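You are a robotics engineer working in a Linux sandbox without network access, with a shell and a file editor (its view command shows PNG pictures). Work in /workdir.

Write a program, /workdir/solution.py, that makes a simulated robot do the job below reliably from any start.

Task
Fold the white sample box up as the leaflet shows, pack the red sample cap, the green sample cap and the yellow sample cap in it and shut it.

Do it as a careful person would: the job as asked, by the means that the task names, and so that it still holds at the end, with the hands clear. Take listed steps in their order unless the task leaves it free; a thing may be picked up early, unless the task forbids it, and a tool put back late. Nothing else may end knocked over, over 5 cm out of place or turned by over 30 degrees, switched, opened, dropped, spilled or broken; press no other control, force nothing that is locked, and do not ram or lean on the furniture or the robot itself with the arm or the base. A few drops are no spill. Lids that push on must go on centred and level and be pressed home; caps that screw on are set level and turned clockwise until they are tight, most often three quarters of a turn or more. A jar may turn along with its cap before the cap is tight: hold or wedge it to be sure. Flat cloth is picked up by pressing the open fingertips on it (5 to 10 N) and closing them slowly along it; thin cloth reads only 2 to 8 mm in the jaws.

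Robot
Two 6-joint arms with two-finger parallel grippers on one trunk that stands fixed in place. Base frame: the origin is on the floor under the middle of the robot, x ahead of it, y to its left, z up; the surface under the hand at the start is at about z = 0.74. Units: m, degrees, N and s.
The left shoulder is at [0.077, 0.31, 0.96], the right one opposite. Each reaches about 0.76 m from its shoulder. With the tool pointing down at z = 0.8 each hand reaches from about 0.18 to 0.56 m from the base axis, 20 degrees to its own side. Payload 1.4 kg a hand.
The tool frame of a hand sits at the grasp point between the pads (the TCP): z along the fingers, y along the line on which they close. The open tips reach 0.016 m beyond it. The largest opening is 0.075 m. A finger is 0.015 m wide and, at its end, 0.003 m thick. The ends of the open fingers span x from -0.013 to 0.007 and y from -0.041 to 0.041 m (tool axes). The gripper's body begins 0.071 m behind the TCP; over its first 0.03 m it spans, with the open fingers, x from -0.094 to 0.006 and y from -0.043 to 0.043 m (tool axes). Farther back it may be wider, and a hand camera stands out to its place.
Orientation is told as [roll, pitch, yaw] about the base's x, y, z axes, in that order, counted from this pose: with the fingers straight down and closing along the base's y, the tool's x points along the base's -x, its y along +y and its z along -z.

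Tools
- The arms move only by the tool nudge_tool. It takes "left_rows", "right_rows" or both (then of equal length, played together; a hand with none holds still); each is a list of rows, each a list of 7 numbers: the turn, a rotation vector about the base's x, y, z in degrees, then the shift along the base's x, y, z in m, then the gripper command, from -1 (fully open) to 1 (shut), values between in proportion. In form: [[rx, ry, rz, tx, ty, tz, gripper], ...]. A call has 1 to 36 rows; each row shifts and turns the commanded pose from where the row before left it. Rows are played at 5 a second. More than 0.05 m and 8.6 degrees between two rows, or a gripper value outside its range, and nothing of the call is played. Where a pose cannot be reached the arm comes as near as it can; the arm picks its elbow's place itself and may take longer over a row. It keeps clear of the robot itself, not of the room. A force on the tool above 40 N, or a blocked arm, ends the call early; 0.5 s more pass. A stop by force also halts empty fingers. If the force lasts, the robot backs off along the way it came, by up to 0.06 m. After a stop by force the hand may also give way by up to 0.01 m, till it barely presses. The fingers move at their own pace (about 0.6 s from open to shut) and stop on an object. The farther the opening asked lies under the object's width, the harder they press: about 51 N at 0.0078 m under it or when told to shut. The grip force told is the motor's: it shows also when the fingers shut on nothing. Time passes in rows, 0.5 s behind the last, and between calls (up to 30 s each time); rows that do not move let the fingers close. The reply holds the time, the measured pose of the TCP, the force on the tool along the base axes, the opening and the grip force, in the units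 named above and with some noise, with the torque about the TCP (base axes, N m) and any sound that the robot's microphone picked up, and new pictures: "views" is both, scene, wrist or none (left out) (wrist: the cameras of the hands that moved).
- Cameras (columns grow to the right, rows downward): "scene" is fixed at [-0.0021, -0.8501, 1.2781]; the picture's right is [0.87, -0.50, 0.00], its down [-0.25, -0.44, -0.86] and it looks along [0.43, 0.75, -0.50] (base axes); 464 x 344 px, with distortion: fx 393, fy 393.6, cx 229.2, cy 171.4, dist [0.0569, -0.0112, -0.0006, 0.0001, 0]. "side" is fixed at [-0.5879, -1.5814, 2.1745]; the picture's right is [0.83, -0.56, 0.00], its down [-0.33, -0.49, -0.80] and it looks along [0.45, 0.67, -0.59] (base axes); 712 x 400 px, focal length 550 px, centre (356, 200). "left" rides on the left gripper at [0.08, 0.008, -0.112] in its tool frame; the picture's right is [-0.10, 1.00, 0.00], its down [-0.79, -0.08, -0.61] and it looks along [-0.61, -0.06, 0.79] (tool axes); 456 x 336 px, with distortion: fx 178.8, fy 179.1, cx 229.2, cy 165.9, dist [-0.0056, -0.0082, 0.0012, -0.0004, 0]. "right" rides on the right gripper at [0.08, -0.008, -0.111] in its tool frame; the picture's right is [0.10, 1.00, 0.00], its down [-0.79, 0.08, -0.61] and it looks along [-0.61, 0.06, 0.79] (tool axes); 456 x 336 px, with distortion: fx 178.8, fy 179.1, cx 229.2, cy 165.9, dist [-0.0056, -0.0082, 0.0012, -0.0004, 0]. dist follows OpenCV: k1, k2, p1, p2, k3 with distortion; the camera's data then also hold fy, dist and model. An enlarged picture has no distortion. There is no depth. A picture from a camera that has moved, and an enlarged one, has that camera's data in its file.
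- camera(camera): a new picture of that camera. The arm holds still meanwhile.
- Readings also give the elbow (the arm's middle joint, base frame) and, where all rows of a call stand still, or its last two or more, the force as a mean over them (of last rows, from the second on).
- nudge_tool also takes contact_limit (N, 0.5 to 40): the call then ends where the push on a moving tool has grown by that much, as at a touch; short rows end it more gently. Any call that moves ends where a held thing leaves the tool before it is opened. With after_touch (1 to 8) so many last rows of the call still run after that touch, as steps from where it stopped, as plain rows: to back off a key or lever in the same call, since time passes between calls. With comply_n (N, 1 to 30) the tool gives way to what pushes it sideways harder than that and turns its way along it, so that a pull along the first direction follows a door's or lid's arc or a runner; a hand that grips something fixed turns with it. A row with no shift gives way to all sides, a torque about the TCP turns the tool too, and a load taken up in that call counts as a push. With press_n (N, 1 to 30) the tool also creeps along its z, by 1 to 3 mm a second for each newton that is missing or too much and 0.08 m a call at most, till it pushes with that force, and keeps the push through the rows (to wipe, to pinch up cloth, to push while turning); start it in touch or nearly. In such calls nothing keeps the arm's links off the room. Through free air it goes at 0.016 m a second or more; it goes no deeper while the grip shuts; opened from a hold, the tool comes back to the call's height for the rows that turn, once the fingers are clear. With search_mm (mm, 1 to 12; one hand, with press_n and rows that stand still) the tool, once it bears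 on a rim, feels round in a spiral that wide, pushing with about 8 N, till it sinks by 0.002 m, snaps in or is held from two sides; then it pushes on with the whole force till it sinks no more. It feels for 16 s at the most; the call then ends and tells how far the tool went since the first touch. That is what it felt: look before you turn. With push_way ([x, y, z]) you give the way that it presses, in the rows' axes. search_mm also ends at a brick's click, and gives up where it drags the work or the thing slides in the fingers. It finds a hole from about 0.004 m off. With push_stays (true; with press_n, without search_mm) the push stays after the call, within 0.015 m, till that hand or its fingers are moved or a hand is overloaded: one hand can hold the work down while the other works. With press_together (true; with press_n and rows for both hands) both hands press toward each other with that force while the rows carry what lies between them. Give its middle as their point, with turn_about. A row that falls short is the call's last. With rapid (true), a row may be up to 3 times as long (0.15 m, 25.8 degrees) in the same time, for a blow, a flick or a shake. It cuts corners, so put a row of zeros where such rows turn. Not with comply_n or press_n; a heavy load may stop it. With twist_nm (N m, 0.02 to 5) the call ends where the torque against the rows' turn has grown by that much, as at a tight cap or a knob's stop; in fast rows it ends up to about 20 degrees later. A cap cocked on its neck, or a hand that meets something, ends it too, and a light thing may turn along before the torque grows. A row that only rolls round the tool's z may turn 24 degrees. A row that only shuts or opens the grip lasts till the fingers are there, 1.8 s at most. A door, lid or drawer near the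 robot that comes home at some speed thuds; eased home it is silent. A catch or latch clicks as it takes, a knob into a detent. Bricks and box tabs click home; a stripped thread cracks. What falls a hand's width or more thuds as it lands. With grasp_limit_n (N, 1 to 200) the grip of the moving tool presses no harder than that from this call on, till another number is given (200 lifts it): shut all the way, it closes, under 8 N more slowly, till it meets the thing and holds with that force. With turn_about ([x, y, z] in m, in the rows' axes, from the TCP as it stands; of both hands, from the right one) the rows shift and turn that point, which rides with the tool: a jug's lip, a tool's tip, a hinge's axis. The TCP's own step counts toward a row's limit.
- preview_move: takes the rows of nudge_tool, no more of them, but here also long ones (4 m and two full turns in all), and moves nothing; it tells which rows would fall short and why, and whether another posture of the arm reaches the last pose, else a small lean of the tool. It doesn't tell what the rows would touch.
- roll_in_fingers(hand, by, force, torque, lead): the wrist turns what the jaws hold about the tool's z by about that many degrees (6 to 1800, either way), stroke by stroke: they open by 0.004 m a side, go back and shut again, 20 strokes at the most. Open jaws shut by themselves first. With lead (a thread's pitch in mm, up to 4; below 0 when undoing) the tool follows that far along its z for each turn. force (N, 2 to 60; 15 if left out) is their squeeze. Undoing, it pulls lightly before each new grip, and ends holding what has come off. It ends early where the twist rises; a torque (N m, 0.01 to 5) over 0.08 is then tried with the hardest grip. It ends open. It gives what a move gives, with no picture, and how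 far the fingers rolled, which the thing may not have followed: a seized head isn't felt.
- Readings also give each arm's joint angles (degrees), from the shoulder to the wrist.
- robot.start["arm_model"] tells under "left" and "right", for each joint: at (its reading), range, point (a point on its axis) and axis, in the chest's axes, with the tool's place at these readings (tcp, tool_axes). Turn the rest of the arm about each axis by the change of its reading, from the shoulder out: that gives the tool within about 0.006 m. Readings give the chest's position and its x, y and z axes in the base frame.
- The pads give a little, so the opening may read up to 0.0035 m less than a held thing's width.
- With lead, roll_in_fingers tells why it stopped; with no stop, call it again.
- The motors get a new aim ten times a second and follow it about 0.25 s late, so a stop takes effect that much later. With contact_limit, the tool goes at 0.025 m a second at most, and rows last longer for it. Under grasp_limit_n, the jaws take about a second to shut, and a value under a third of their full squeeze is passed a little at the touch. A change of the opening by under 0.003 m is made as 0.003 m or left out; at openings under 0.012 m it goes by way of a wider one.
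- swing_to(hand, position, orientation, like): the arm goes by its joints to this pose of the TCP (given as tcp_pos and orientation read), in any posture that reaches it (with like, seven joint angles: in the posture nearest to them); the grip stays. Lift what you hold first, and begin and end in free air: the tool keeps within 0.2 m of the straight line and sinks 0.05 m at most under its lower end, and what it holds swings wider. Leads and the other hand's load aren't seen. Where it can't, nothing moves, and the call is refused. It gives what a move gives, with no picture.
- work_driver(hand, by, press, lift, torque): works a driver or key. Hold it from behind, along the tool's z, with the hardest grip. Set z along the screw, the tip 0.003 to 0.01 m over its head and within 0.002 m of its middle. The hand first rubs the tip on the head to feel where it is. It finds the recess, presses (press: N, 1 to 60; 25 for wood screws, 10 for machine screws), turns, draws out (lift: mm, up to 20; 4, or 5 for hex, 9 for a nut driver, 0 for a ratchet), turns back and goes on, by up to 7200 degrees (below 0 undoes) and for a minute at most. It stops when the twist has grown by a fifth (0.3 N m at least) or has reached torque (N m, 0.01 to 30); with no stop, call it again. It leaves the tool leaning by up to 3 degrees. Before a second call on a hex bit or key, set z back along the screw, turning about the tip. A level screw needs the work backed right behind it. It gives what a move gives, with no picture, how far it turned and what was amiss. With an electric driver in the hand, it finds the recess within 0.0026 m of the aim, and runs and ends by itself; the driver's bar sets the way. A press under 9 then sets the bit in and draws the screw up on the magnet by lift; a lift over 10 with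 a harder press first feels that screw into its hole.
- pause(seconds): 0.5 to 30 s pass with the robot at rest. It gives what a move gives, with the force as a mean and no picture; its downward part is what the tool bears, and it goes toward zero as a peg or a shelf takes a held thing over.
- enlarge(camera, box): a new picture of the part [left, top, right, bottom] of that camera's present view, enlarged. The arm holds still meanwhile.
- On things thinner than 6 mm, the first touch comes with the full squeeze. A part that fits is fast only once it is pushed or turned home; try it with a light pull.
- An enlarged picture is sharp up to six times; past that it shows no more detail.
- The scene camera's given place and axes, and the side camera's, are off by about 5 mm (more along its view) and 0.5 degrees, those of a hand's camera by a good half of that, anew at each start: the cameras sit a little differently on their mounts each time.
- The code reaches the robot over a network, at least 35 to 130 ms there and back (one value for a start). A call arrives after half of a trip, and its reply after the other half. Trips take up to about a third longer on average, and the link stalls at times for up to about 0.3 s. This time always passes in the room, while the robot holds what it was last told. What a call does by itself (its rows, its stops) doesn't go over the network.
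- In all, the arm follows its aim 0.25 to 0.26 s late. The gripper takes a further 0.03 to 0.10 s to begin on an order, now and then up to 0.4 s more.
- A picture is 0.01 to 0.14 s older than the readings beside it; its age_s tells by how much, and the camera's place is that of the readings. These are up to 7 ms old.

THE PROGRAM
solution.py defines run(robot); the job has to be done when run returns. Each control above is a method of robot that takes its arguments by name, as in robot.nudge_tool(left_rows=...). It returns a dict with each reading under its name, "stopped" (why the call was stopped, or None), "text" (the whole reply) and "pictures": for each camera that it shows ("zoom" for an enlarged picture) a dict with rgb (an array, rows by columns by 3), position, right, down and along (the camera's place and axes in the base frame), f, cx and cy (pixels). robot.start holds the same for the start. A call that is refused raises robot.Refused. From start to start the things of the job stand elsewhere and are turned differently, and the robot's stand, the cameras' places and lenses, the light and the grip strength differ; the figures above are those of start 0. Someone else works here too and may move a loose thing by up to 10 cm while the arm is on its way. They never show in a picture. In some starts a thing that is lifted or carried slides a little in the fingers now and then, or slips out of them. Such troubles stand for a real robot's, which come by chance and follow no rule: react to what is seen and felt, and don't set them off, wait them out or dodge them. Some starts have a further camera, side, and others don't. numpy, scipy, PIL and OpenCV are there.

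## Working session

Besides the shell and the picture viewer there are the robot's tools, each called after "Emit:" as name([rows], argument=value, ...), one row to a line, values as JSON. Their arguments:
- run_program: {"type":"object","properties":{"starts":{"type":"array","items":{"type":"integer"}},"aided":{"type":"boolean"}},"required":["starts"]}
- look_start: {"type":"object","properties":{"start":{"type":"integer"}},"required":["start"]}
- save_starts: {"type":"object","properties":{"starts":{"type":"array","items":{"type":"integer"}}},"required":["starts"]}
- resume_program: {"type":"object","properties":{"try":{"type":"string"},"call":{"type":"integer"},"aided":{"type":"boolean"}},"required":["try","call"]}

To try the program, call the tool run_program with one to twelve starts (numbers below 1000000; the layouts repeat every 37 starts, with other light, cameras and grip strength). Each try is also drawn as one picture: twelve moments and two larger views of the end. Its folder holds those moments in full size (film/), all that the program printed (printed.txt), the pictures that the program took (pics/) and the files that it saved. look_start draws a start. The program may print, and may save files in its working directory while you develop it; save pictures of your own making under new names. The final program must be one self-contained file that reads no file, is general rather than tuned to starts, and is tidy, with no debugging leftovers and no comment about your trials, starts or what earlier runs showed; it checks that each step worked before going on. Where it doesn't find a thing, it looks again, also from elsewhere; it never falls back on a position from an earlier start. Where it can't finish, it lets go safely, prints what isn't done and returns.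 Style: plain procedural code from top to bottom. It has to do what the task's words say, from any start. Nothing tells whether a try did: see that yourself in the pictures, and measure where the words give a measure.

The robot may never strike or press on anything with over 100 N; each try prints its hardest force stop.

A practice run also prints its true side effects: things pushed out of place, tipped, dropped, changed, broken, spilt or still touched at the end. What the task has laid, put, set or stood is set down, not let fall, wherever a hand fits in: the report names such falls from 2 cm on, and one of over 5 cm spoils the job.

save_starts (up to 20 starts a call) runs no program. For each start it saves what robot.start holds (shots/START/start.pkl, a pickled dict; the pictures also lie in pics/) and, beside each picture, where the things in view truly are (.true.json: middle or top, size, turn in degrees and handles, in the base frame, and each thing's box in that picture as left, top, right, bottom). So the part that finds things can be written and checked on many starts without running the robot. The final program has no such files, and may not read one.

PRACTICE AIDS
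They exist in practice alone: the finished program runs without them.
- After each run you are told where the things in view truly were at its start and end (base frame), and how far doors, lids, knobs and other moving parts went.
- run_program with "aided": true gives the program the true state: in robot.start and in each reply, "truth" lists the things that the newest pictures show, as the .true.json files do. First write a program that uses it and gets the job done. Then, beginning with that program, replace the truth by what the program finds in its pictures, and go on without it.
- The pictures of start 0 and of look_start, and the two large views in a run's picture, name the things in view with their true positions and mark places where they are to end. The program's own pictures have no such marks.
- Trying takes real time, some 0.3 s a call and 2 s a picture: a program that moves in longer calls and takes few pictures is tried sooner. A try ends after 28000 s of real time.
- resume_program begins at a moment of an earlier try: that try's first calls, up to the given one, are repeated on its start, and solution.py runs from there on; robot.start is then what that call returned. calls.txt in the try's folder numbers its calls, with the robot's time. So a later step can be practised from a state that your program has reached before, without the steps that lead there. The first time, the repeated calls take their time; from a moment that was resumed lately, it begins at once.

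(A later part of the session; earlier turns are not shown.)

```bash
cd /workdir; ls; ls dev src; wc -l src/*; cat src/a_base.py
```

```text
dev
pics
runs
shots
solution.py
src
start0
dev:
L.py
base.py
body.pkl
build.py
chk.py
cm.py
dry.py
e1.py
e10.py
e11.py
e12.py
e13.py
e14.py
e15.py
e2.py
e3.py
e4.py
e5.py
e6.py
e7.py
e8.py
e9.py
fit11.pkl
fit2.pkl
fit7.pkl
fitkp.py
g1.py
geo.py
hook.py
kin.py
lay.py
lg.sh
lib.py
mont.py
offs.py
ops.py
ov.py
pn.py
pv.py
q.py
r1.py
r2.py
r3.py
r4.py
r5.py
rw.py
sm.sh
sub.py
t1.py
t2.py
t3.py
t4.py
t5.py
t6.py
t7.py
t8.py
top.npy
v0.py
v1.py
v2.py
v3.py
v4.py
v5.py
v6.py
v7.py
v8.py
vis.py
x1.py
x2.py
x3.py
x4.py
x5.py
x6.py
x7.py
x8.py

src:
a_base.py
b_move.py
c_see.py
d_table.py
e_fold.py
f_lid.py
z_run.py
  181 src/a_base.py
  270 src/b_move.py
  490 src/c_see.py
  348 src/d_table.py
  303 src/e_fold.py
  182 src/f_lid.py
   89 src/z_run.py
 1863 total
"""Fold the mailer box as its leaflet shows, pack the three sample caps and shut the lid.

Lengths are in mm, angles in degrees and forces in N. The box frame has its origin under the middle of the box's
floor, y toward the lid and z up. The hand cameras fit a hinged model of the card to each picture; that gives the
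box's place, its fold angles and the errors of the arms' readings. The arms are soft, so a wanted force is made by
commanding the pose that the joints' springs need for it.
"""
import re
from collections import namedtuple
from types import SimpleNamespace

import cv2
import numpy as np
from numpy.linalg import inv, norm
from scipy.spatial.transform import Rotation

HANDS = ('left', 'right')
X, Y, Z = np.eye(3)
TIP = 16 * Z
TABLE_Z = 740
POINTING_DOWN = np.diag([-1., 1, -1])
JOINTS = [0, 1, 3, 4, 5, 6]
STIFFNESS = np.array([80, 80, 80, 10, 10, 10]) * 1000.
CAP_RADIUS, CAP_HEIGHT = 29, 26
COLOURS = ('red', 'green', 'yellow')

S = SimpleNamespace()


class Mishap(Exception):
    """A move went wrong; the step can be tried again."""


class Failed(Exception):
    """The job can't be finished."""


# ---------------------------------------------------------------- geometry

def rot(v):
    return Rotation.from_rotvec(np.radians(np.asarray(v, float))).as_matrix()


def rotvec(R):
    return np.degrees(Rotation.from_matrix(R[:3, :3]).as_rotvec())


def frame(R=np.eye(3), p=(0, 0, 0)):
    T = np.eye(4)
    T[:3, :3], T[:3, 3] = R, p
    return T


def twist(x):
    return frame(rot(x[3:6]), x[:3])


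def turn_about(point, v):
    R = rot(v)
    return frame(R, point - R @ point)


def flat_frame(x, y, yaw, z=TABLE_Z):
    return frame(rot(yaw * Z), (x, y, z))


def apply(T, P):
    return np.asarray(P, float) @ T[:3, :3].T + T[:3, 3]


def vec(x=0, y=0, z=0):
    return np.array([x, y, z], float)


def unit(v):
    return v / np.maximum(norm(v, axis=-1, keepdims=True), 1e-9)


def cos_sin(a):
    return np.cos(np.radians(a)), np.sin(np.radians(a))


def wrap(a):
    return (a + 180) % 360 - 180


def other(h):
    return 'left' if h == 'right' else 'right'


# ---------------------------------------------------------------- the arms and their errors

def read_pose(h):
    R = Rotation.from_euler('xyz', S.reading[h + '_orientation'], degrees=True).as_matrix()
    return frame(R @ POINTING_DOWN, np.array(S.reading[h + '_tcp_pos']) * 1000)


def read_joints(h):
    return np.array(S.reading[h + '_joint angles'])[JOINTS]


def opening(h):
    return S.reading[h + '_gripper_width'] * 1000


def nearest_rotation(A):
    U, _, V = np.linalg.svd(A)
    return U @ V


def arm_model(start, h):
    m = start['arm_model'][h]
    chest = frame(nearest_rotation(np.array(start['chest axes']).T), np.array(start['chest position']) * 1000)
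    tool = chest @ frame(nearest_rotation(np.array(m['tool_axes']).T), np.array(m['tcp']) * 1000)
    return SimpleNamespace(at=np.array(m['at'])[JOINTS], range=np.array(m['range'])[JOINTS], tool=tool,
                           points=apply(chest, np.array(m['point'])[JOINTS] * 1000),
                           axes=unit(np.array(m['axis'])[JOINTS] @ chest[:3, :3].T))


def forward(h, q):
    """The tool's pose, and a point and the axis of each joint."""
    m = S.arm[h]
    T, points, axes = np.eye(4), np.zeros((6, 3)), np.zeros((6, 3))
    for i, R in enumerate(rot(m.axes * (q - m.at)[:, None])):
        points[i], axes[i] = apply(T, m.points[i]), T[:3, :3] @ m.axes[i]
        T = T @ frame(R, m.points[i] - R @ m.points[i])
    return T @ m.tool, points, axes


def inverse(h, T):
    """Joint angles for a pose, and by how much they miss it."""
    m = S.arm[h]
    d = T[:3, 3] - m.points[0]
    q = np.array([np.degrees(np.arctan2(d[1], d[0])) * m.axes[0, 2], 45, 85, 40, 90, 0])
    for _ in range(50):
        now, points, axes = forward(h, q)
        e = np.r_[T[:3, 3] - now[:3, 3], 200 * np.radians(rotvec(T @ inv(now)))]
        if norm(e) < 0.05:
            break
        J = np.c_[np.cross(axes, now[:3, 3] - points), 200 * axes].T
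        dq = np.degrees(np.linalg.solve(J.T @ J + 10 * np.eye(6), J.T @ e))
        q = np.clip(q + dq * min(1, 20 / np.abs(dq).max()), *m.range.T)
    return q, norm(e)


# The estimate holds the box's x, y, yaw and z, and for each arm: joint offsets, joint scale errors, the error of
# its base, and what is left over at the hand in its present posture.
ARM_PART = {'left': slice(4, 28), 'right': slice(28, 52)}
ARM_SPREAD = np.array([1, 1, 1.5, 2, 2, 3] + [0.5] * 6 + [2.5, 2.5, 2.5, 0.4, 1, 0.3] + [1.2] * 3 + [0.4] * 3)


def box_frame(x=None):
    return flat_frame(*(S.estimate if x is None else x)[:4])


def true_pose(h, T, q, x=None):
    e = (S.estimate if x is None else x)[ARM_PART[h]]
    base = frame(p=S.arm[h].points[0])
    return (base @ twist(e[12:18]) @ inv(base) @ forward(h, q + e[:6] + e[6:12] * np.radians(q))[0]
            @ inv(forward(h, q)[0]) @ T @ twist(e[18:]))


def hand_in_box(h):
    return inv(box_frame()) @ true_pose(h, read_pose(h), read_joints(h))


def where(h, at=TIP):
    return apply(hand_in_box(h), at)


def hand_parts(w):
    """Convex parts of a hand in its tool frame: the fingers, then the body."""
    tip = [(7, 0, 16), (-6, 0, 16), (7, 3, 16), (-6, 3, 16)]
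    middle = [(7, 0, -12), (7, 8, -12), (-32, 0, -12), (-32, 8, -12)]
    root = [(7, 0, -64), (7, 29, -64), (-96, 0, -55), (-96, 12, -55)]
    fingers = [(np.array(p, float) + w / 2 * Y) * [1, s, 1] for p in (tip + middle, middle + root) for s in (1, -1)]
    return fingers + [np.array([(x, y, z) for x in (8, -96) for y in (-46, 46) for z in (-60, -150)], float)]


CAMERA_BODY = np.array([(x, y, z) for x in (68, 110) for y in (-24, 24) for z in (-102, -140)], float)
```

```bash
cd /workdir; cat src/b_move.py
```

```text
# ---------------------------------------------------------------- motion

# An aim puts the tool's point `at` on P with the orientation R (box frame), the jaws at w, pushing with F.
Aim = namedtuple('Aim', 'P R w F at', defaults=(0, vec(), TIP))


def pointing(camera, *leans):
    """Fingers down with the camera toward that azimuth of the box; then the body leans toward (x, y), pair by pair."""
    R = rot((camera + 180) * Z) @ POINTING_DOWN
    for x, y in leans:
        R = rot((-y, x, 0)) @ R
    return R


def fingertip(R, toward, w):
    """The tip of the finger that lies toward the given direction."""
    return TIP + np.sign(R[:, 1] @ toward) * w / 2 * Y


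def shifted(a, d):
    return a._replace(P=a.P + d, F=vec())


def wanted_pose(a):
    return box_frame() @ frame(a.R, a.P - a.R @ a.at)


def in_reach(h, a):
    T = wanted_pose(a)
    q, miss = inverse(h, T @ inv(true_pose(h, T, inverse(h, T)[0])) @ T)
    return miss < 1 and q[2] > 33 and np.abs(q[:, None] - S.arm[h].range).min() > 4


def trunk_gap(a):
    """How far the hand and its camera keep off the plate that carries the arms."""
    P = apply(wanted_pose(a), np.vstack(hand_parts(75) + [CAMERA_BODY]))
    return np.hypot(np.maximum(P[:, 0] - 150, 0), np.maximum(P[:, 2] - 860, 0)).min()


def eased(h, a, also=(), most=30):
    """The aim's orientation, leant toward the shoulder as far as the reach asks."""
    d = unit((apply(inv(box_frame()), S.arm[h].points[0]) - a.P) * [1, 1, 0])
    for lean in np.arange(0, most + 1, 3):
        R = rot(lean * np.cross(Z, d)) @ a.R
        if all(in_reach(h, a._replace(P=P, R=R)) for P in (a.P, *also)):
            break
    return R


def springs(h, q, a):
    """The joints' deflection that makes an aim's force, and the share of it at which the arm isn't taken for blocked."""
    now, points, axes = forward(h, q)
    J = np.cross(axes, apply(now, a.at) - points)
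    give = J @ box_frame()[:3, :3] @ a.F / STIFFNESS
    return np.degrees(give), 68 / max(norm(give @ J) - 2.7 * norm(a.F), 68)


def unstretched(h, T, at):
    """The elbow must not get to its stop, so the hand leans about its point `at` toward the shoulder as far as that asks."""
    P = apply(T, at)
    axis = np.cross(Z, unit((S.arm[h].points[0] - P) * [1, 1, 0]))
    for lean in range(21):
        leant = turn_about(P, lean * axis) @ T
        if inverse(h, leant)[0][2] > 18:
            break
    return leant


def command(h, a):
    """The pose to command for an aim, and the jaws' opening."""
    T = wanted_pose(a)
    q, _ = inverse(h, T)
    give, share = springs(h, q, a)
    T = forward(h, q + share * give)[0] @ inv(forward(h, q)[0]) @ T @ inv(true_pose(h, T, q)) @ T
    return unstretched(h, frame(p=S.bias[h][:3]) @ turn_about(apply(T, a.at), S.bias[h][3:]) @ T, a.at), a.w


def call(name, **arguments):
    try:
        reply = getattr(S.robot, name)(**arguments)
    except S.robot.Refused as refusal:
        raise Mishap(str(refusal))
    if 'left_tcp_pos' in reply:
        S.reading = reply
    S.clicks += sum(str(v).count('click') for k, v in reply.items() if 'sound' in k or 'heard' in k)
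    return reply


def part_way(A, B, t):
    return frame(rot(t * rotvec(B @ inv(A))) @ A[:3, :3], A[:3, 3] + t * (B - A)[:3, 3])


def steps_to(h, goals, step, turn):
    out, last = [], S.sent[h][0]
    for T, w in goals:
        n = max(1, int(np.ceil(max(norm((T - last)[:3, 3]) / step, norm(rotvec(T @ inv(last))) / turn) - 1e-6)))
        out += [(part_way(last, T, i / n), w) for i in range(1, n + 1)]
        last = T
    return out


def row_between(A, B, w):
    return [float(v) for v in (*rotvec(B @ inv(A)), *(B - A)[:3, 3] / 1000, np.clip(1 - w / 37.5, -1, 1))]


def play(goals, step=20, turn=8, wait=0, **options):
    """Send commanded poses as rows, the hands in step. A row that falls short ends its call; the rest is sent anew."""
    paths = {h: steps_to(h, G, step, turn) for h, G in goals.items()}
    n = max(map(len, paths.values())) + wait
    paths = {h: path + path[-1:] * (n - len(path)) for h, path in paths.items()}
    for _ in range(n // 36 + 4):
        poses = {h: [S.sent[h]] + steps_to(h, path[:36], 49, 8.5)[:36] for h, path in paths.items()}
        count = max(map(len, poses.values())) - 1
        poses = {h: P + P[-1:] * (count + 1 - len(P)) for h, P in poses.items()}
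        rows = {h + '_rows': [row_between(A, B, w) for (A, _), (B, w) in zip(P, P[1:])] for h, P in poses.items()}
        reply = call('nudge_tool', **rows, **options)
        short = {h: re.search(r'row (\d+):.*?short by ([\d.]+) m and ([\d.]+)', str(v)) for h in paths
                 for k, v in reply.items() if k.startswith(h + ' hand out of reach')}
        count = min([count] + [int(m[1]) for m in short.values() if m])
        for h, P in poses.items():
            (A, _), (B, w) = P[count - 1:count + 1]
            if short.get(h):
                missed = (1000 * float(short[h][2]) + 3 * float(short[h][3])) / (
                    norm((B - A)[:3, 3]) + 3 * norm(rotvec(B @ inv(A))) + 0.1)
                B = part_way(B, A, min(missed, 1))
            S.sent[h] = read_pose(h) if reply.get('stopped') else B, w
            S.lost[h] |= bool(reply.get('stopped') or short.get(h))
        if reply.get('stopped'):
            raise Mishap(reply['stopped'])
        paths = {h: path[count:] for h, path in paths.items()}
        if not any(paths.values()):
            return
    raise Mishap('an arm cannot get to where it is wanted')


def take_stock(h):
    """In free air a hand stands where it was sent. Where the sum of its rows is in doubt, it is sent there by its joints."""
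    T, (sent, w) = read_pose(h), S.sent[h]
    if S.lost[h] or norm((T - sent)[:3, 3]) > 9 or norm(rotvec(T @ inv(sent))) > 3:
        angles = Rotation.from_matrix(sent[:3, :3] @ POINTING_DOWN).as_euler('xyz', degrees=True)
        S.sent[h] = T, w
        if norm((T - sent)[:3, 3]) > 45:
            raise Mishap('the %s hand is held up' % h)
        reply = call('swing_to', hand=h, position=(sent[:3, 3] / 1000).tolist(), orientation=angles.tolist(),
                     like=list(S.reading[h + '_joint angles']))
        if reply.get('stopped'):
            raise Mishap(reply['stopped'])
        S.sent[h], S.lost[h] = (sent, w), False


def move(h, *aims, steady=True, **options):
    """Move one hand through its aims. A hand that holds the box down answers the push, and the box follows it."""
    goals, o = {h: [command(h, a) for a in aims]}, other(h)
    if S.holding[o] and steady:
        goals[o] = [holding_command(o, -0.8 * aims[-1].F)]
    play(goals, **options)
    if S.holding[o]:
        now = apply(box_frame(), where(o))
        S.estimate[:2] += (now - S.held_at)[:2]
        S.held_at = now


def learn(h, a, gain=1., most=60):
    """Take the hand's lag behind an aim into its later commands."""
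    T, B = hand_in_box(h), box_frame()[:3, :3]
    e = a.P - apply(T, a.at)
    S.bias[h] = S.bias[h] + gain * np.r_[B @ e, B @ rotvec(a.R @ T[:3, :3].T)]
    S.bias[h][:3] *= min(1, most / max(norm(S.bias[h][:3]), 1e-6))
    S.bias[h][3:] = np.clip(S.bias[h][3:], -12, 12)
    return norm(e)


def forget(h):
    S.bias[h] = np.zeros(6)


def settle(h, a, times=2, step=15):
    for i in range(times):
        move(h, a, step=step, wait=1)
        miss = learn(h, a, 0.7 if i else 1)
        if miss > 25:
            raise Mishap('the %s hand is held up' % h)
        if miss < 1.5:
            break


def trace(h, aims, gain=0.7, most=40, step=15, limit=28, **options):
    for a in aims:
        move(h, a, step=step, turn=5, wait=1, **options)
        if learn(h, a, gain, most) > limit:
            raise Mishap('the %s hand is held up' % h)


def lowest(T):
    return apply(T, np.vstack(hand_parts(40) + [CAMERA_BODY]))[:, 2].min() - S.estimate[3]


def travel(h, a, clear=75):
    """Go through free air by the joints, with the hand kept above everything on the table."""
    forget(h)
    start, (goal, w) = S.sent[h][0], command(h, a)
    q0, q1 = inverse(h, start)[0], inverse(h, goal)[0]
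    wrists = forward(h, q0)[1][3], forward(h, q1)[1][3]
    n = int(max(np.abs(q1 - q0).max() / 7, norm((goal - start)[:3, 3]) / 35)) + 1
    path = [start]
    for t in np.arange(1, n) / n:
        T, points, _ = forward(h, q0 + t * (q1 - q0))
        path.append(frame(p=(1 - t) * wrists[0] + t * wrists[1] - points[3]) @ T)
    path = [unstretched(h, frame(p=max(0, clear - lowest(T)) * Z) @ T, TIP) for T in path + [goal]]
    play({h: [(T, w) for T in path + [goal]]}, step=40, turn=8.4, wait=1)
    take_stock(h)


def from_table(P, R):
    """An aim given in the robot's base frame, with heights above the table."""
    B = inv(box_frame())
    return Aim(apply(B, P + S.estimate[3] * Z), B[:3, :3] @ R)


def park(h, clear=75):
    release(h)
    a = from_table(vec(280, 380 if h == 'left' else -380, 200), POINTING_DOWN)
    if norm(where(h) - a.P) > 30:
        travel(h, a._replace(w=75), clear)


def holding_command(h, side=vec()):
    q, _ = inverse(h, wanted_pose(S.holding[h]))
    for share in np.arange(1, 0.3, -0.05):
        a = S.holding[h]._replace(F=side * [1, 1, 0] + share * S.holding[h].F)
        if springs(h, q, a)[1] == 1:
            break
    return command(h, a)


def hold(h, P, R, force=18):
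    """Press the card down on the table with the shut fingertips."""
    if S.holding[h] and norm(S.holding[h].P - P) < 1:
        return
    release(h)
    a = Aim(P, eased(h, Aim(P, R), [P + 70 * Z]), F=-force * Z)
    travel(h, shifted(a, 70 * Z))
    look(h)
    move(h, shifted(a, 8 * Z), step=25)
    move(h, a._replace(F=-2 * Z), step=4, wait=1)
    S.holding[h] = a
    play({h: [holding_command(h)]}, step=25, wait=1)
    S.held_at = apply(box_frame(), where(h))


def release(h):
    a, S.holding[h] = S.holding[h], None
    if a:
        move(h, shifted(a, 0), shifted(a, 85 * Z), step=25)


def back_off():
    """Stop pushing, let go, and lift both hands straight up."""
    S.holding = dict.fromkeys(HANDS)
    for h in HANDS:
        T, w = read_pose(h), opening(h)
        if w > 1 and S.reading[h + '_grasp_force'] > 3:
            w = min(75, w + 18)
        forget(h)
        try:
            play({h: [(T, w)]}, step=30, wait=3, grasp_limit_n=200)
            play({h: [(unstretched(h, frame(p=max(0, 90 - lowest(T)) * Z) @ T, TIP), w)]}, step=15, wait=1)
        except Mishap as trouble:
            print('While backing off:', trouble)
```

```bash
cd /workdir; cat src/c_see.py
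```

```text
# ---------------------------------------------------------------- the card

def panel(parent, corners, folds, cuts=()):
    """A convex panel of the flat card; its first edge is its hinge. `cuts` are further edges: start, end, outward."""
    V = np.array(corners, float)
    E = np.roll(V, -1, 0) - V
    N = unit(E[:, ::-1] * [1, -1])
    N *= np.sign(((V - V.mean(0)) * N).sum(1))[:, None]
    edges = [(V[i], E[i], N[i], i in folds) for i in range(len(V))]
    edges += [(np.array(a), np.subtract(b, a), n, False) for a, b, n in cuts]
    rim = []
    for start, e, n, fold in edges:
        k = max(1, int(norm(e) / 5))
        rim += [(*(start + e * (j + 0.5) / k), *n, fold) for j in range(k)]
    return SimpleNamespace(parent=parent, corners=V, normals=N, offsets=(V * N).sum(1), rim=np.array(rim),
                           axis=np.cross(vec(*-N[0]), Z), hinge=vec(*V[0], 1.5))


def band(parent, half, y0, y1, folds, end=None, cuts=()):
    return panel(parent, [(-half, y0), (half, y0), (end or half, y1), (-(end or half), y1)], folds, cuts)


def card_model():
    slots = [((x, -84.5 + 2.4 * s), (x + 36, -84.5 + 2.4 * s), (0, -s)) for x in (-65.5, 29.5) for s in (1, -1)]
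    tabs = [((x, -200), (x + 34, -200), (0, -1)) for x in (-64, 30)]
    card = {'floor': band(None, 86.4, -91.6, 91.6, (0, 1, 2, 3), cuts=slots),
            'front': band('floor', 88, -91.6, -142.6, (0, 2)),
            'top': band('front', 83.5, -142.6, -149.6, (0, 2)),
            'inner': band('top', 83.5, -149.6, -197, (0,), 82, tabs),
            'back': band('floor', 87, 91.6, 142.6, (0, 2)),
            'lid': band('back', 82, 142.6, 316, (0, 1, 2, 3)),
            'flap': band('lid', 77, 316, 359, (0,), 66)}
    inner = card['inner']
    inner.rim = inner.rim[(inner.rim[:, 1] != -197) | (np.abs(np.abs(inner.rim[:, 0]) - 47) > 19)]
    for s in (1, -1):
        def ear(t, end):
            corners = [(89.7, 88.2), (136.1, 88.2), (136.1, 127), (126, end), (89.7, end)]
            return panel(('side', s), np.multiply(corners, (s, t)), (0,))
        wing = [(82, 146), (82, 309), (125.5, 292), (125.5, 196.5), (116, 175), (103, 159), (93, 151.5)]
        side = [(86.4, -88.2), (86.4, 88.2), (138, 88.2), (138, -88.2)]
        card['side', s] = panel('floor', np.multiply(side, (s, 1)), (0, 1, 3))
        card['ear', s, -1], card['ear', s, 1] = ear(-1, 147), ear(1, 145.5)
        card['wing', s] = panel('lid', np.multiply(wing, (s, 1)), (0,))
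    return card


CARD = card_model()
PANELS = list(CARD)
HINGES = PANELS[1:]


def carried_by(name):
    """The panel and all that hang on it."""
    return [name] + [k for n in HINGES if CARD[n].parent == name for k in carried_by(n)]


def panel_frames(angles):
    F = {'floor': np.eye(4)}
    for n in HINGES:
        F[n] = F[CARD[n].parent] @ turn_about(CARD[n].hinge, CARD[n].axis * angles[n])
    return F


def card_corners(angles):
    F = panel_frames(angles)
    return [apply(F[n], np.c_[p.corners, np.full(len(p.corners), 1.5)]) for n, p in CARD.items()]


def first_hit(F, eye, P, own, grow):
    """How far along the rays from the eye to P (1 at P) another panel is met."""
    nearest = np.full(len(P), np.inf)
    for j, (n, p) in enumerate(CARD.items()):
        e, D = apply(inv(F[n]), eye), (P - eye) @ F[n][:3, :3]
        t = (1.5 - e[2]) / np.where(np.abs(D[:, 2]) < 1e-6, 1e-6, D[:, 2])
        inside = ((e[:2] + t[:, None] * D[:, :2]) @ p.normals.T < p.offsets + grow).all(1)
        nearest = np.where(inside & (t > 0) & (own != j), np.minimum(nearest, t), nearest)
    return nearest


def outline(view, C, angles, leave_out=()):
    """Points at which a camera at C sees white card end against the table or a cut edge. Undersides are too dark."""
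    F, eye, rows = panel_frames(angles), C[:3, 3], []
    for j, (n, p) in enumerate(CARD.items()):
        e, k = apply(inv(F[n]), eye), len(p.rim)
        up = np.sign(e[2] - 1.5)
        if n not in leave_out and up * F[n][2, 2] > -0.4:
            P, N = np.c_[p.rim[:, :2], np.full(k, 1.5 + 1.5 * up)], np.c_[p.rim[:, 2:4], np.zeros(k)]
            out = unit(np.cross(np.cross(N, Z), e - P))
            out *= np.sign(np.einsum('ni,ni->n', out, N - 0.05 * up * Z))[:, None]
            rows.append(np.c_[apply(F[n], P), apply(F[n], P - 3 * up * Z), out @ F[n][:3, :3].T, np.full(k, j),
                              p.rim[:, 4], -3 * up * out[:, 2], 45 * (out * N).sum(1)])
    A = np.vstack(rows)
    Q = apply(inv(C), A[:, :3])
    A = A[(Q[:, 2] > 20) & (np.abs(Q[:, :2]).max(1) < 1.6 * Q[:, 2]) & (sample(view.hidden, project(view, Q), 1) < 0.01)]
    P, back, out, (own, fold, cut_width, face_width) = A[:, :3], A[:, 3:6], A[:, 6:9], A[:, 9:].T
    far = norm(P - eye, axis=1)
    pixel = far / view.f
    aside = 3 * out * pixel[:, None]
    seen = first_hit(F, eye, P, own, 1) > 1 - 2.5 / far
    cut = (fold == 0) & (cut_width > 1.2 * pixel) & (first_hit(F, eye, (P + 2 * back) / 3, own, 0.3) > 1 - 1 / far)
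    white = (face_width > 3 * pixel) | np.isfinite(first_hit(F, eye, P - aside, own, -1))
    first = seen & white & (cut | np.isinf(first_hit(F, eye, P + aside, own, 1)))
    behind = first_hit(F, eye, back + aside, own, -1)
    second = seen & cut & np.isfinite(behind) & (behind > 1 + 8 / far)
    ok = np.r_[np.flatnonzero(first), np.flatnonzero(second)]
    P, out = np.vstack([P[first], back[second]]), np.vstack([out[first], -out[second]])
    Q = apply(inv(C), P)
    U = project(view, Q)
    D = np.stack([(project(view, Q + 0.01 * r) - U) / 0.01 for r in C[:3, :3]], -1)
    across = unit(np.einsum('nij,nj->ni', D, np.cross(out, P - eye))[:, ::-1] * [1, -1])
    across *= np.sign(np.einsum('ni,nij,nj->n', across, D, out))[:, None]
    return SimpleNamespace(P=P, U=U, across=across, gradient=np.einsum('ni,nij->nj', across, D), frames=F,
                           panel=own[ok].astype(int), noise=np.hypot(0.6, (0.5 + 0.5 * fold[ok]) / pixel[ok]))


# ---------------------------------------------------------------- pictures

def project(view, Q):
    z = np.maximum(Q[..., 2], 1e-6)
    x, y = np.clip(Q[..., 0] / z, -1.9, 1.9), np.clip(Q[..., 1] / z, -1.9, 1.9)
    k1, k2, p1, p2, k3 = view.dist
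    r = x * x + y * y
    return np.stack([view.f * (x * k + 2 * p1 * x * y + p2 * (r + 2 * x * x)) + view.cx,
                     view.fy * (y * k + p1 * (r + 2 * y * y) + 2 * p2 * x * y) + view.cy], -1)


def sample(image, U, outside=0):
    V = U.reshape(-1, 2).astype(np.float32)
    grid = np.vstack([V, np.zeros((1000 - len(V) % 1000, 2), np.float32)]).reshape(-1, 1000, 2)
    values = cv2.remap(image.astype(np.float32), grid, None, cv2.INTER_LINEAR, borderValue=outside)
    return values.ravel()[:len(V)].reshape(U.shape[:-1])


def peak_shift(profile, i):
    k = np.arange(len(i))
    i = np.clip(i, 1, profile.shape[1] - 2)
    a, b, c = profile[k, i - 1], profile[k, i], profile[k, i + 1]
    return np.clip(0.5 * (a - c) / np.minimum(a - 2 * b + c, -1e-6), -1, 1)


def make_view(h, picture):
    """A picture split into what tells white card from brown table, with the robot's own parts masked."""
    rgb = cv2.GaussianBlur(picture['rgb'].astype(np.float32), (0, 0), 0.6)
    R, G, B = rgb.transpose(2, 0, 1)
    warm, off = (R - B) / (R + B + 20), np.abs(G - (R + B) / 2)
    brown = (warm > 0.19) & (warm < 0.6) & (off < 0.2 * (R - B))
    ratio = np.median(B[brown] / R[brown]) if brown.sum() > 500 else 0.45
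    view = SimpleNamespace(h=h, T=read_pose(h), q=read_joints(h), w=opening(h), rgb=rgb, warm=warm, brown=brown,
                           white=B - ratio * R, pale=(np.abs(warm - 0.02) < 0.14) & (off < 0.08 * G + 4) & (G > 85),
                           f=picture['f'], fy=picture.get('fy', picture['f']), cx=picture['cx'], cy=picture['cy'],
                           dist=picture.get('dist', np.zeros(5)))
    if h not in S.mount:
        axes = nearest_rotation(np.array([picture[k] for k in ('right', 'down', 'along')]).T)
        S.mount[h] = inv(view.T) @ frame(axes, np.array(picture['position']) * 1000)
    if view.w > 50 and len(S.mounts_seen[h]) < 5:
        S.mounts_seen[h].append(fit_mount(view))
        places, weights = zip(*S.mounts_seen[h])
        S.mount[h][:3, 3] = np.average(places, 0, np.array(weights) ** 8 + 1e-9)
    o = other(h)
    T, points, _ = forward(o, read_joints(o))
    cube = 40 * np.array([(x, y, z) for x in (1, -1) for y in (1, -1) for z in (1, -1)])
    wrist = apply(T, (-44, 0, -150))
    links = [np.vstack([a + cube, b + cube]) for a, b in ((wrist, points[3]), (points[3], points[2]))]
    theirs = [apply(T, P) for P in hand_parts(opening(o)) + [CAMERA_BODY]] + links
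    mask = np.zeros(R.shape, np.uint8)
    for P in hand_parts(view.w) + [apply(inv(view.T), P) for P in theirs]:
        Q = apply(inv(S.mount[h]), P)
        Q = Q[Q[:, 2] > 3]
        if len(Q) > 2:
            cv2.fillConvexPoly(mask, cv2.convexHull(project(view, Q).round().astype(np.int32)), 1)
    view.hidden = cv2.dilate(mask, np.ones((5, 5), np.uint8)).astype(np.float32)
    return view


def take_view(h):
    """A picture lags behind a move, so the arm rests first."""
    call('pause', seconds=0.5)
    return make_view(h, call('camera', camera=h)['pictures'][h])


def camera_pose(view, x=None):
    return true_pose(view.h, view.T, view.q, x) @ S.mount[view.h]


def fit_mount(view):
    """Where the camera truly sits on its hand, from the outline of the open fingers; and how well that fits."""
    zi, zo = np.arange(14, -21, -3.), np.arange(14, -29, -3.)
    inner = np.c_[np.interp(-zi, [-14, -8, 20], [-7, -13, -38.4]), np.interp(-zi, [-14, 0, 20], [0.3, 0.6, 1.8]), zi]
    outer = np.c_[6 + 0 * zo, np.interp(-zo, [-14, -8, 11, 28], [2.8, 4, 7.3, 14.3]), zo]
    P = np.vstack([inner, outer, (6, 1.2, 14.9)]) + view.w / 2 * Y
    along = np.array([(0.68, 0, 0.73)] * len(zi) + [(0, -0.25, 0.97)] * len(zo) + [Y])
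    out = np.array([-Y] * len(zi) + [Y] * len(zo) + [Z])
    P, along, out = [np.vstack([A, A * [1, -1, 1]]) for A in (P, along, out)]
    M, x = S.mount[view.h], vec()

    def pixels(x, P):
        return project(view, apply(inv(M), P) - x)

    for reach in (10, 7, 4, 3, 3):
        U, t = pixels(x, P), np.arange(-reach, reach + 0.1, 0.5)
        n = unit((pixels(x, P + along) - U)[:, ::-1] * [1, -1])
        n *= np.sign(((pixels(x, P + out) - U) * n).sum(1))[:, None]
        deep, inside, outside = [sample(view.rgb[..., 0], U[:, None] + (t + d)[:, None] * n[:, None])
                                 for d in (-2, -0.8, 0.8)]
        rise = (outside - inside) * (deep < 115)
        r = t[rise.argmax(1)] + 0.5 * peak_shift(rise, rise.argmax(1))
        J, d = np.stack([((pixels(x + e, P) - U) * n).sum(1) for e in np.eye(3)], 1), vec()
        for scale in (0.5, 0.3, 0.2, 0.15):
            w = np.clip(rise.max(1) / 25, 0, 1) ** 2 / (1 + ((r - J @ d) / (scale * reach)) ** 2)
            d = np.linalg.solve(J.T @ (J * w[:, None]) + 0.01 * np.eye(3), J.T @ (w * r) - 0.01 * x)
        x = x + d
    return apply(M, x), (np.abs(r - J @ d) < 0.7).mean()


def find_edges(view, o, spread):
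    """For each outline point: how far across the outline a step from white to brown or dark lies, and how clear it is."""
    t = np.arange(-np.ceil(2.5 * spread.max()) - 2, np.ceil(2.5 * spread.max()) + 2.5)
    G = o.U[:, None] + t[:, None] * o.across[:, None]
    white, warm, red, t = sample(view.white, G), sample(view.warm, G), sample(view.rgb[..., 0], G), t[2:-2]
    drop, inside = white[:, 1:-3] - white[:, 3:-1], np.minimum(warm[:, :-4], warm[:, 1:-3])
    browner = (np.maximum(warm[:, 3:-1], warm[:, 4:]) - inside) / 0.08
    darker = (0.75 - red[:, 4:] / (red[:, :-4] + 1)) / 0.15 * (red[:, :-4] > 80)
    tint = np.clip(np.maximum(browner, darker), 0, 1)
    clear = np.clip(5 * drop / (np.maximum(white[:, :-4], white[:, 1:-3]).clip(0) + 25), 0, 1) * tint
    clear *= (inside < 0.17) & (sample(view.hidden, G, 1)[:, 2:-2] < 0.01) & (np.abs(t) <= 2.5 * spread[:, None] + 0.5)
    clear[:, 1:-1] *= (drop[:, 1:-1] >= drop[:, :-2]) & (drop[:, 1:-1] > drop[:, 2:])
    clear[:, [0, -1]] = 0
    i = (clear * np.exp(-0.5 * (t / (1.6 * spread[:, None])) ** 2)).argmax(1)
    return t[i] + peak_shift(drop, i), clear[np.arange(len(i)), i]


def unknown_panels(but=None):
    return [k for n in S.unknown if n != but for k in carried_by(n)]


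def fit_card(view, C0, cov, seed=0):
    """Refine the camera's pose in the box frame, and the doubtful hinge angles, on the card's edges.

    With a seed the fit begins at a random one of the likely poses.
    """
    leave_out = unknown_panels()
    free = [n for n in HINGES if S.doubt[n] > 0 and n not in leave_out]
    moves = np.array([[p in carried_by(n) for n in free] for p in PANELS], float)
    prior = np.diag([0.] * 6 + [S.doubt[n] ** -2. for n in free])
    prior[:6, :6] = inv(cov)
    unsure = inv(prior)
    x = bool(seed) * np.linalg.cholesky(unsure) @ np.random.default_rng(seed).normal(size=len(prior))

    def posed(x):
        return SimpleNamespace(C=frame(rot(x[3:6]) @ C0[:3, :3], C0[:3, 3] + x[:3]), shift=x[:6], hits=0, share=0, score=0,
                               angles={**S.angle, **{n: S.angle[n] + a for n, a in zip(free, x[6:])}})

    fit = posed(x)
    for turn in range(10):
        o = outline(view, fit.C, fit.angles, leave_out)
        if len(o.P) < 10:
            return fit
        swings = [np.cross(o.frames[n][:3, :3] @ CARD[n].axis, o.P - apply(o.frames[n], CARD[n].hinge)) for n in free]
        J = np.column_stack([-o.gradient, np.radians(np.cross(o.gradient, o.P - fit.C[:3, 3]))]
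                            + [np.radians((s * o.gradient).sum(1)) * moves[o.panel, i] for i, s in enumerate(swings)])
        spread = np.clip(np.sqrt(np.einsum('ni,ij,nj->n', J, unsure, J)), 1.2, 9)
        r, clear = find_edges(view, o, spread)
        d = np.zeros(len(x))
        for scale in (1, 0.7, 0.5, 0.35, 0.35):
            w = clear / (6 * o.noise ** 2) / (1 + ((r - J @ d) / np.maximum(scale * spread, 1.5 * o.noise)) ** 2) ** 2
            post = inv(J.T @ (J * w[:, None]) + prior)
            d = post @ (J.T @ (w * r) - prior @ x)
        x, unsure = x + d, 0.25 * unsure + post
        fit = posed(x)
        if turn >= 3 and np.abs(J @ d).max() < 0.3 and spread.max() < 2.5:
            break
    hit = (clear > 0.15) & (np.abs(r - J @ d) < 2.2 * o.noise)
    fit.cov, fit.doubt = post[:6, :6], dict(zip(free, np.sqrt(np.diag(post))[6:]))
    fit.hits, fit.share, fit.score = hit.sum(), hit.mean(), hit.sum() - (~hit).sum() - x @ prior @ x
    return fit


def scan_hinge(view, C, name):
    """The angle of a hinge, out of all it may have, that fits the picture best."""
    angles = np.arange(*S.unknown[name], 2.5)
    scores = -np.minimum(((angles - S.angle[name]) / 12) ** 2, 3)
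    for i, a in enumerate(angles):
        o = outline(view, C, {**S.angle, name: a}, unknown_panels(but=name))
        if len(o.P):
            r, clear = find_edges(view, o, np.full(len(o.P), 1.4))
            scores[i] += (np.minimum(2 * clear, 1) * np.exp(-0.5 * (r / (o.noise + 1)) ** 2) - 0.35).sum()
    rivals = scores[np.abs(angles - angles[scores.argmax()]) > 15]
    return angles[scores.argmax()], scores.max() - (rivals.max() if len(rivals) else -np.inf)


def expect(name, angle, doubt=3, anywhere=None):
    """Note what a hinge should have come to; `anywhere` is the range in which to search for it."""
    S.angle[name], S.doubt[name] = angle, doubt
    if anywhere:
        S.unknown[name] = anywhere


def may_have_moved(mm, degrees):
    S.cov[:3, :3] += np.diag([mm, mm, degrees]) ** 2


def predicted_camera(view):
    """The camera's pose in the box frame, how it depends on the estimate, and the estimate's covariance."""
    part = ARM_PART[view.h]
    rest = np.arange(part.stop - 6, part.stop)
    x, cov = S.estimate.copy(), S.cov.copy()
    x[rest], cov[rest], cov[:, rest] = 0, 0, 0
    cov[rest, rest] = ARM_SPREAD[-6:] ** 2
    C, H = inv(box_frame(x)) @ camera_pose(view, x), np.zeros((6, len(x)))
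    for i in [0, 1, 2, 3, *range(part.start, part.stop)]:
        y = x + 0.05 * np.eye(len(x))[i]
        D = inv(box_frame(y)) @ camera_pose(view, y)
        H[:, i] = np.r_[(D - C)[:3, 3], rotvec(D @ inv(C))] / 0.05
    return C, H, x, cov


def fits(fit):
    return fit.hits >= 30 and fit.share > 0.62 or fit.hits >= 15 and fit.share > 0.85


def best_fit(view, C, H, cov):
    """Fit the card where it should be; if that isn't clearly right, also from other guesses and as if it had slid."""
    best = None
    for seed, (mm, degrees) in enumerate([(2, 0.7)] * 4 + [(14, 4)] * 20):
        prior = cov + np.diag(np.r_[mm, mm, degrees, np.zeros(len(cov) - 3)] ** 2)
        fit = fit_card(view, C, H @ prior @ H.T, seed * (seed != 4))
        fit.prior, fit.score = prior, fit.score - 0.7 * mm - 3 * bool(seed)
        if best is None or (fits(fit), fit.score) > (fits(best), best.score):
            best = fit
        if best.share > 0.88 and best.hits > 60:
            break
    return best


def absorb(view, least=0):
    """Update the box, the hinges and the arm's errors from a view. False if the card isn't where it was expected."""
    C, H, x, cov = predicted_camera(view)
    fit = best_fit(view, C, H, cov)
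    if not fits(fit) or fit.share < least:
        return False
    scanned = [n for n in HINGES if n in S.unknown]
    for name in scanned:
        if name not in unknown_panels(but=name):
            angle, margin = scan_hinge(view, fit.C, name)
            if margin > 3.5:
                expect(name, angle)
                del S.unknown[name]
    if len(S.unknown) < len(scanned):
        again = best_fit(view, C, H, cov)
        fit = again if fits(again) else fit
    V = H @ fit.prior @ H.T
    gain = fit.prior @ H.T @ inv(V)
    S.estimate, S.cov = x + gain @ fit.shift, fit.prior + gain @ (fit.cov - V) @ gain.T
    S.angle = dict(fit.angles)
    S.doubt.update({n: max(d, 1.) for n, d in fit.doubt.items()})
    for h in HANDS:
        if S.holding[h]:
            S.held_at = apply(box_frame(), where(h))
    return True


GRID_X, GRID_Y, CELL = np.arange(60, 900, 5.), np.arange(-850, 600, 5.), 5.
GRID = np.stack(np.meshgrid(GRID_X, GRID_Y, indexing='ij'), -1)


def from_above(view, image):
    """A picture laid on the table's plane; zero where the view shows nothing of it."""
    Q = apply(inv(camera_pose(view)), np.dstack([GRID, np.full(GRID.shape[:2], S.estimate[3])]))
    U = project(view, Q)
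    good = (Q[..., 2] > 20) & (np.abs(Q[..., :2]).max(-1) < 1.6 * Q[..., 2]) & (norm(Q, axis=-1) < 720)
    return sample(image, U) * good * (sample(view.hidden, U, 1) < 0.01)


def draw(polygons, origin, shape):
    mask = np.zeros(shape, np.uint8)
    for P in polygons:
        cv2.fillConvexPoly(mask, ((P[:, :2] - origin)[:, ::-1] / CELL * 16).round().astype(np.int32), 1, shift=4)
    return mask


def grown(mask, mm):
    return cv2.distanceTransform((mask == 0).astype(np.uint8), cv2.DIST_L2, 5) * CELL <= mm


def search(view, yaws):
    """Look for the box anywhere in a view, by its shape against the table, and take the place that fits best."""
    seen = from_above(view, view.pale * 1. - view.brown).astype(np.float32)
    seen = np.pad(seen, 80)
    eye = apply(inv(box_frame()), camera_pose(view)[:3, 3])
    shadow = [eye + (P - eye) * eye[2] / np.maximum(eye[2] - P[:, 2:], 0.4 * eye[2]) for P in card_corners(S.angle)]
    found = []
    for yaw in yaws:
        inside = draw([P @ rot(yaw * Z).T for P in shadow], -400, (161, 161)) > 0
        shape = 0.25 * inside + 0.75 * (inside & grown(~inside, 25)) - (grown(inside, 25) & ~inside)
        score = cv2.matchTemplate(seen, shape.astype(np.float32), cv2.TM_CCORR)
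        found.append((score.max(), *GRID[np.unravel_index(score.argmax(), score.shape)], yaw))
    before, tried = (S.estimate.copy(), S.cov.copy()), []
    S.cov[:3], S.cov[:, :3] = 0, 0
    may_have_moved(12, 3)
    for _, *place in sorted(found, reverse=True):
        if len(tried) < 4 and all(abs(wrap(place[2] - t[2][2])) > 12 for t in tried):
            S.estimate[:3] = place
            C, H, _, cov = predicted_camera(view)
            fit = fit_card(view, C, H @ cov @ H.T)
            tried.append((fits(fit), fit.hits * fit.share, place))
    good, score, S.estimate[:3] = max(tried)
    if good and score > 60 and absorb(view):
        return True
    S.estimate, S.cov = before
    return False


def glance(h):
    """Note the box and the caps from where the hand is. False if the box isn't seen where it was expected."""
    view = take_view(h)
    found = absorb(view)
    see_caps([view])
    return found


def look(h, all_folds=False):
    """Look at the box, from higher up and from the sides if need be, and come back."""
    start, here = S.sent[h], Aim(where(h), hand_in_box(h)[:3, :3], S.sent[h][1])
    for d in (vec(), vec(0, 0, 40), vec(45, 0, 55), vec(-45, 0, 55)):
        if d.any():
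            a = shifted(here, d)._replace(R=eased(h, shifted(here, d), most=18))
            if not in_reach(h, a):
                continue
            move(h, a, step=30, wait=1)
        if glance(h) and not (all_folds and S.unknown):
            if d.any() and not all_folds:
                play({h: [start]}, wait=1)
            return
    raise Mishap('the %s camera does not see the box and its folds' % h)


def inspect(h):
    look(h, all_folds=True)


def colour_mask(view, colour):
    R, G, B = view.rgb.transpose(2, 0, 1)
    mask = {'red': (R > 40) & (R - G > 0.42 * R) & (np.abs(G - B) < 0.26 * (R - B)),
            'green': (G > 25) & (G - R > 0.15 * G) & (G - B > 0.2 * G),
            'yellow': (R > 50) & (G - B > 0.46 * R) & (G > 0.66 * R) & (G < 1.1 * R)}[colour]
    return cv2.morphologyEx((mask & (view.hidden == 0)).astype(np.uint8), cv2.MORPH_CLOSE, np.ones((3, 3), np.uint8))


def fit_cap(eye, rays, f):
    """A cap's middle from the rays that graze it, and how much of it is seen. Its size helps to tell how far it is.

    The cap's outer wall takes on the table's colour, so an outline that falls short there counts for little.
    """
    def ends(z):
        return [(eye + rays * (z + up - eye[2]) / rays[:, 2:])[:, :2] for up in (1, CAP_HEIGHT)]

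    P = vec(*np.vstack(ends(S.estimate[3])).mean(0), S.estimate[3])
    for scale in (20, 20, 12, 8, 5, 3, 2, 2, 2, 2):
        (low, high), pixel, drop = ends(P[2]), norm(P - eye) / f, eye[2] - P[2]
        t = np.clip(((P[:2] - low) * (high - low)).sum(1) / (((high - low) ** 2).sum(1) + 1e-6), 0, 1)
        d = low + t[:, None] * (high - low) - P[:2]
        r, n = norm(d, axis=1) - CAP_RADIUS + pixel, unit(d)
        wall_missed = (t < 0.9) & (r < -pixel)
        w = np.where(wall_missed, 0.03, 1) / (1 + (r / scale) ** 2) ** 2
        J = np.c_[n, np.full(len(n), CAP_RADIUS / drop)]
        prior = vec(0.5, 0.5, (w.sum() + 1) * (0.075 * scale * pixel) ** 2)
        step = np.linalg.solve(J.T @ (J * w[:, None]) + np.diag(prior), J.T @ (w * r) - prior * (P[2] - S.estimate[3]) * Z)
        P = P + vec(*step[:2]) + min(step[2] / drop, 0.3) * (eye - P)
    close = np.abs(r) < 1.5 + 1.2 * pixel
    share = len(np.unique(np.arctan2(*n[close].T) // (np.pi / 12))) / 24
    return P[:2], share * (close.mean() > 0.4 and pixel < 4.2 and abs(P[2] - S.estimate[3]) < 15)


def find_cap(view, colour):
    """The best of the patches of that colour that are shaped like a cap."""
    C, best = camera_pose(view), (None, 0)
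    K = np.array([[view.f, 0, view.cx], [0, view.fy, view.cy], [0, 0, 1]])
    covered = cv2.dilate(view.hidden, np.ones((5, 5), np.uint8))
    for contour in cv2.findContours(colour_mask(view, colour), cv2.RETR_EXTERNAL, cv2.CHAIN_APPROX_NONE)[0]:
        U = contour[:, 0].astype(float)
        U = U[(sample(covered, U + 2, 1) + sample(covered, U - 2, 1)) < 0.01]
        if len(U) < 20:
            continue
        rays = np.c_[cv2.undistortPoints(U[:, None], K, np.array(view.dist, float))[:, 0], np.ones(len(U))] @ C[:3, :3].T
        if rays[:, 2].max() < -0.1:
            middle, share = fit_cap(C[:3, 3], rays, view.f)
            if middle[0] > S.edge and share > best[1]:
                best = middle, share
    return best
```

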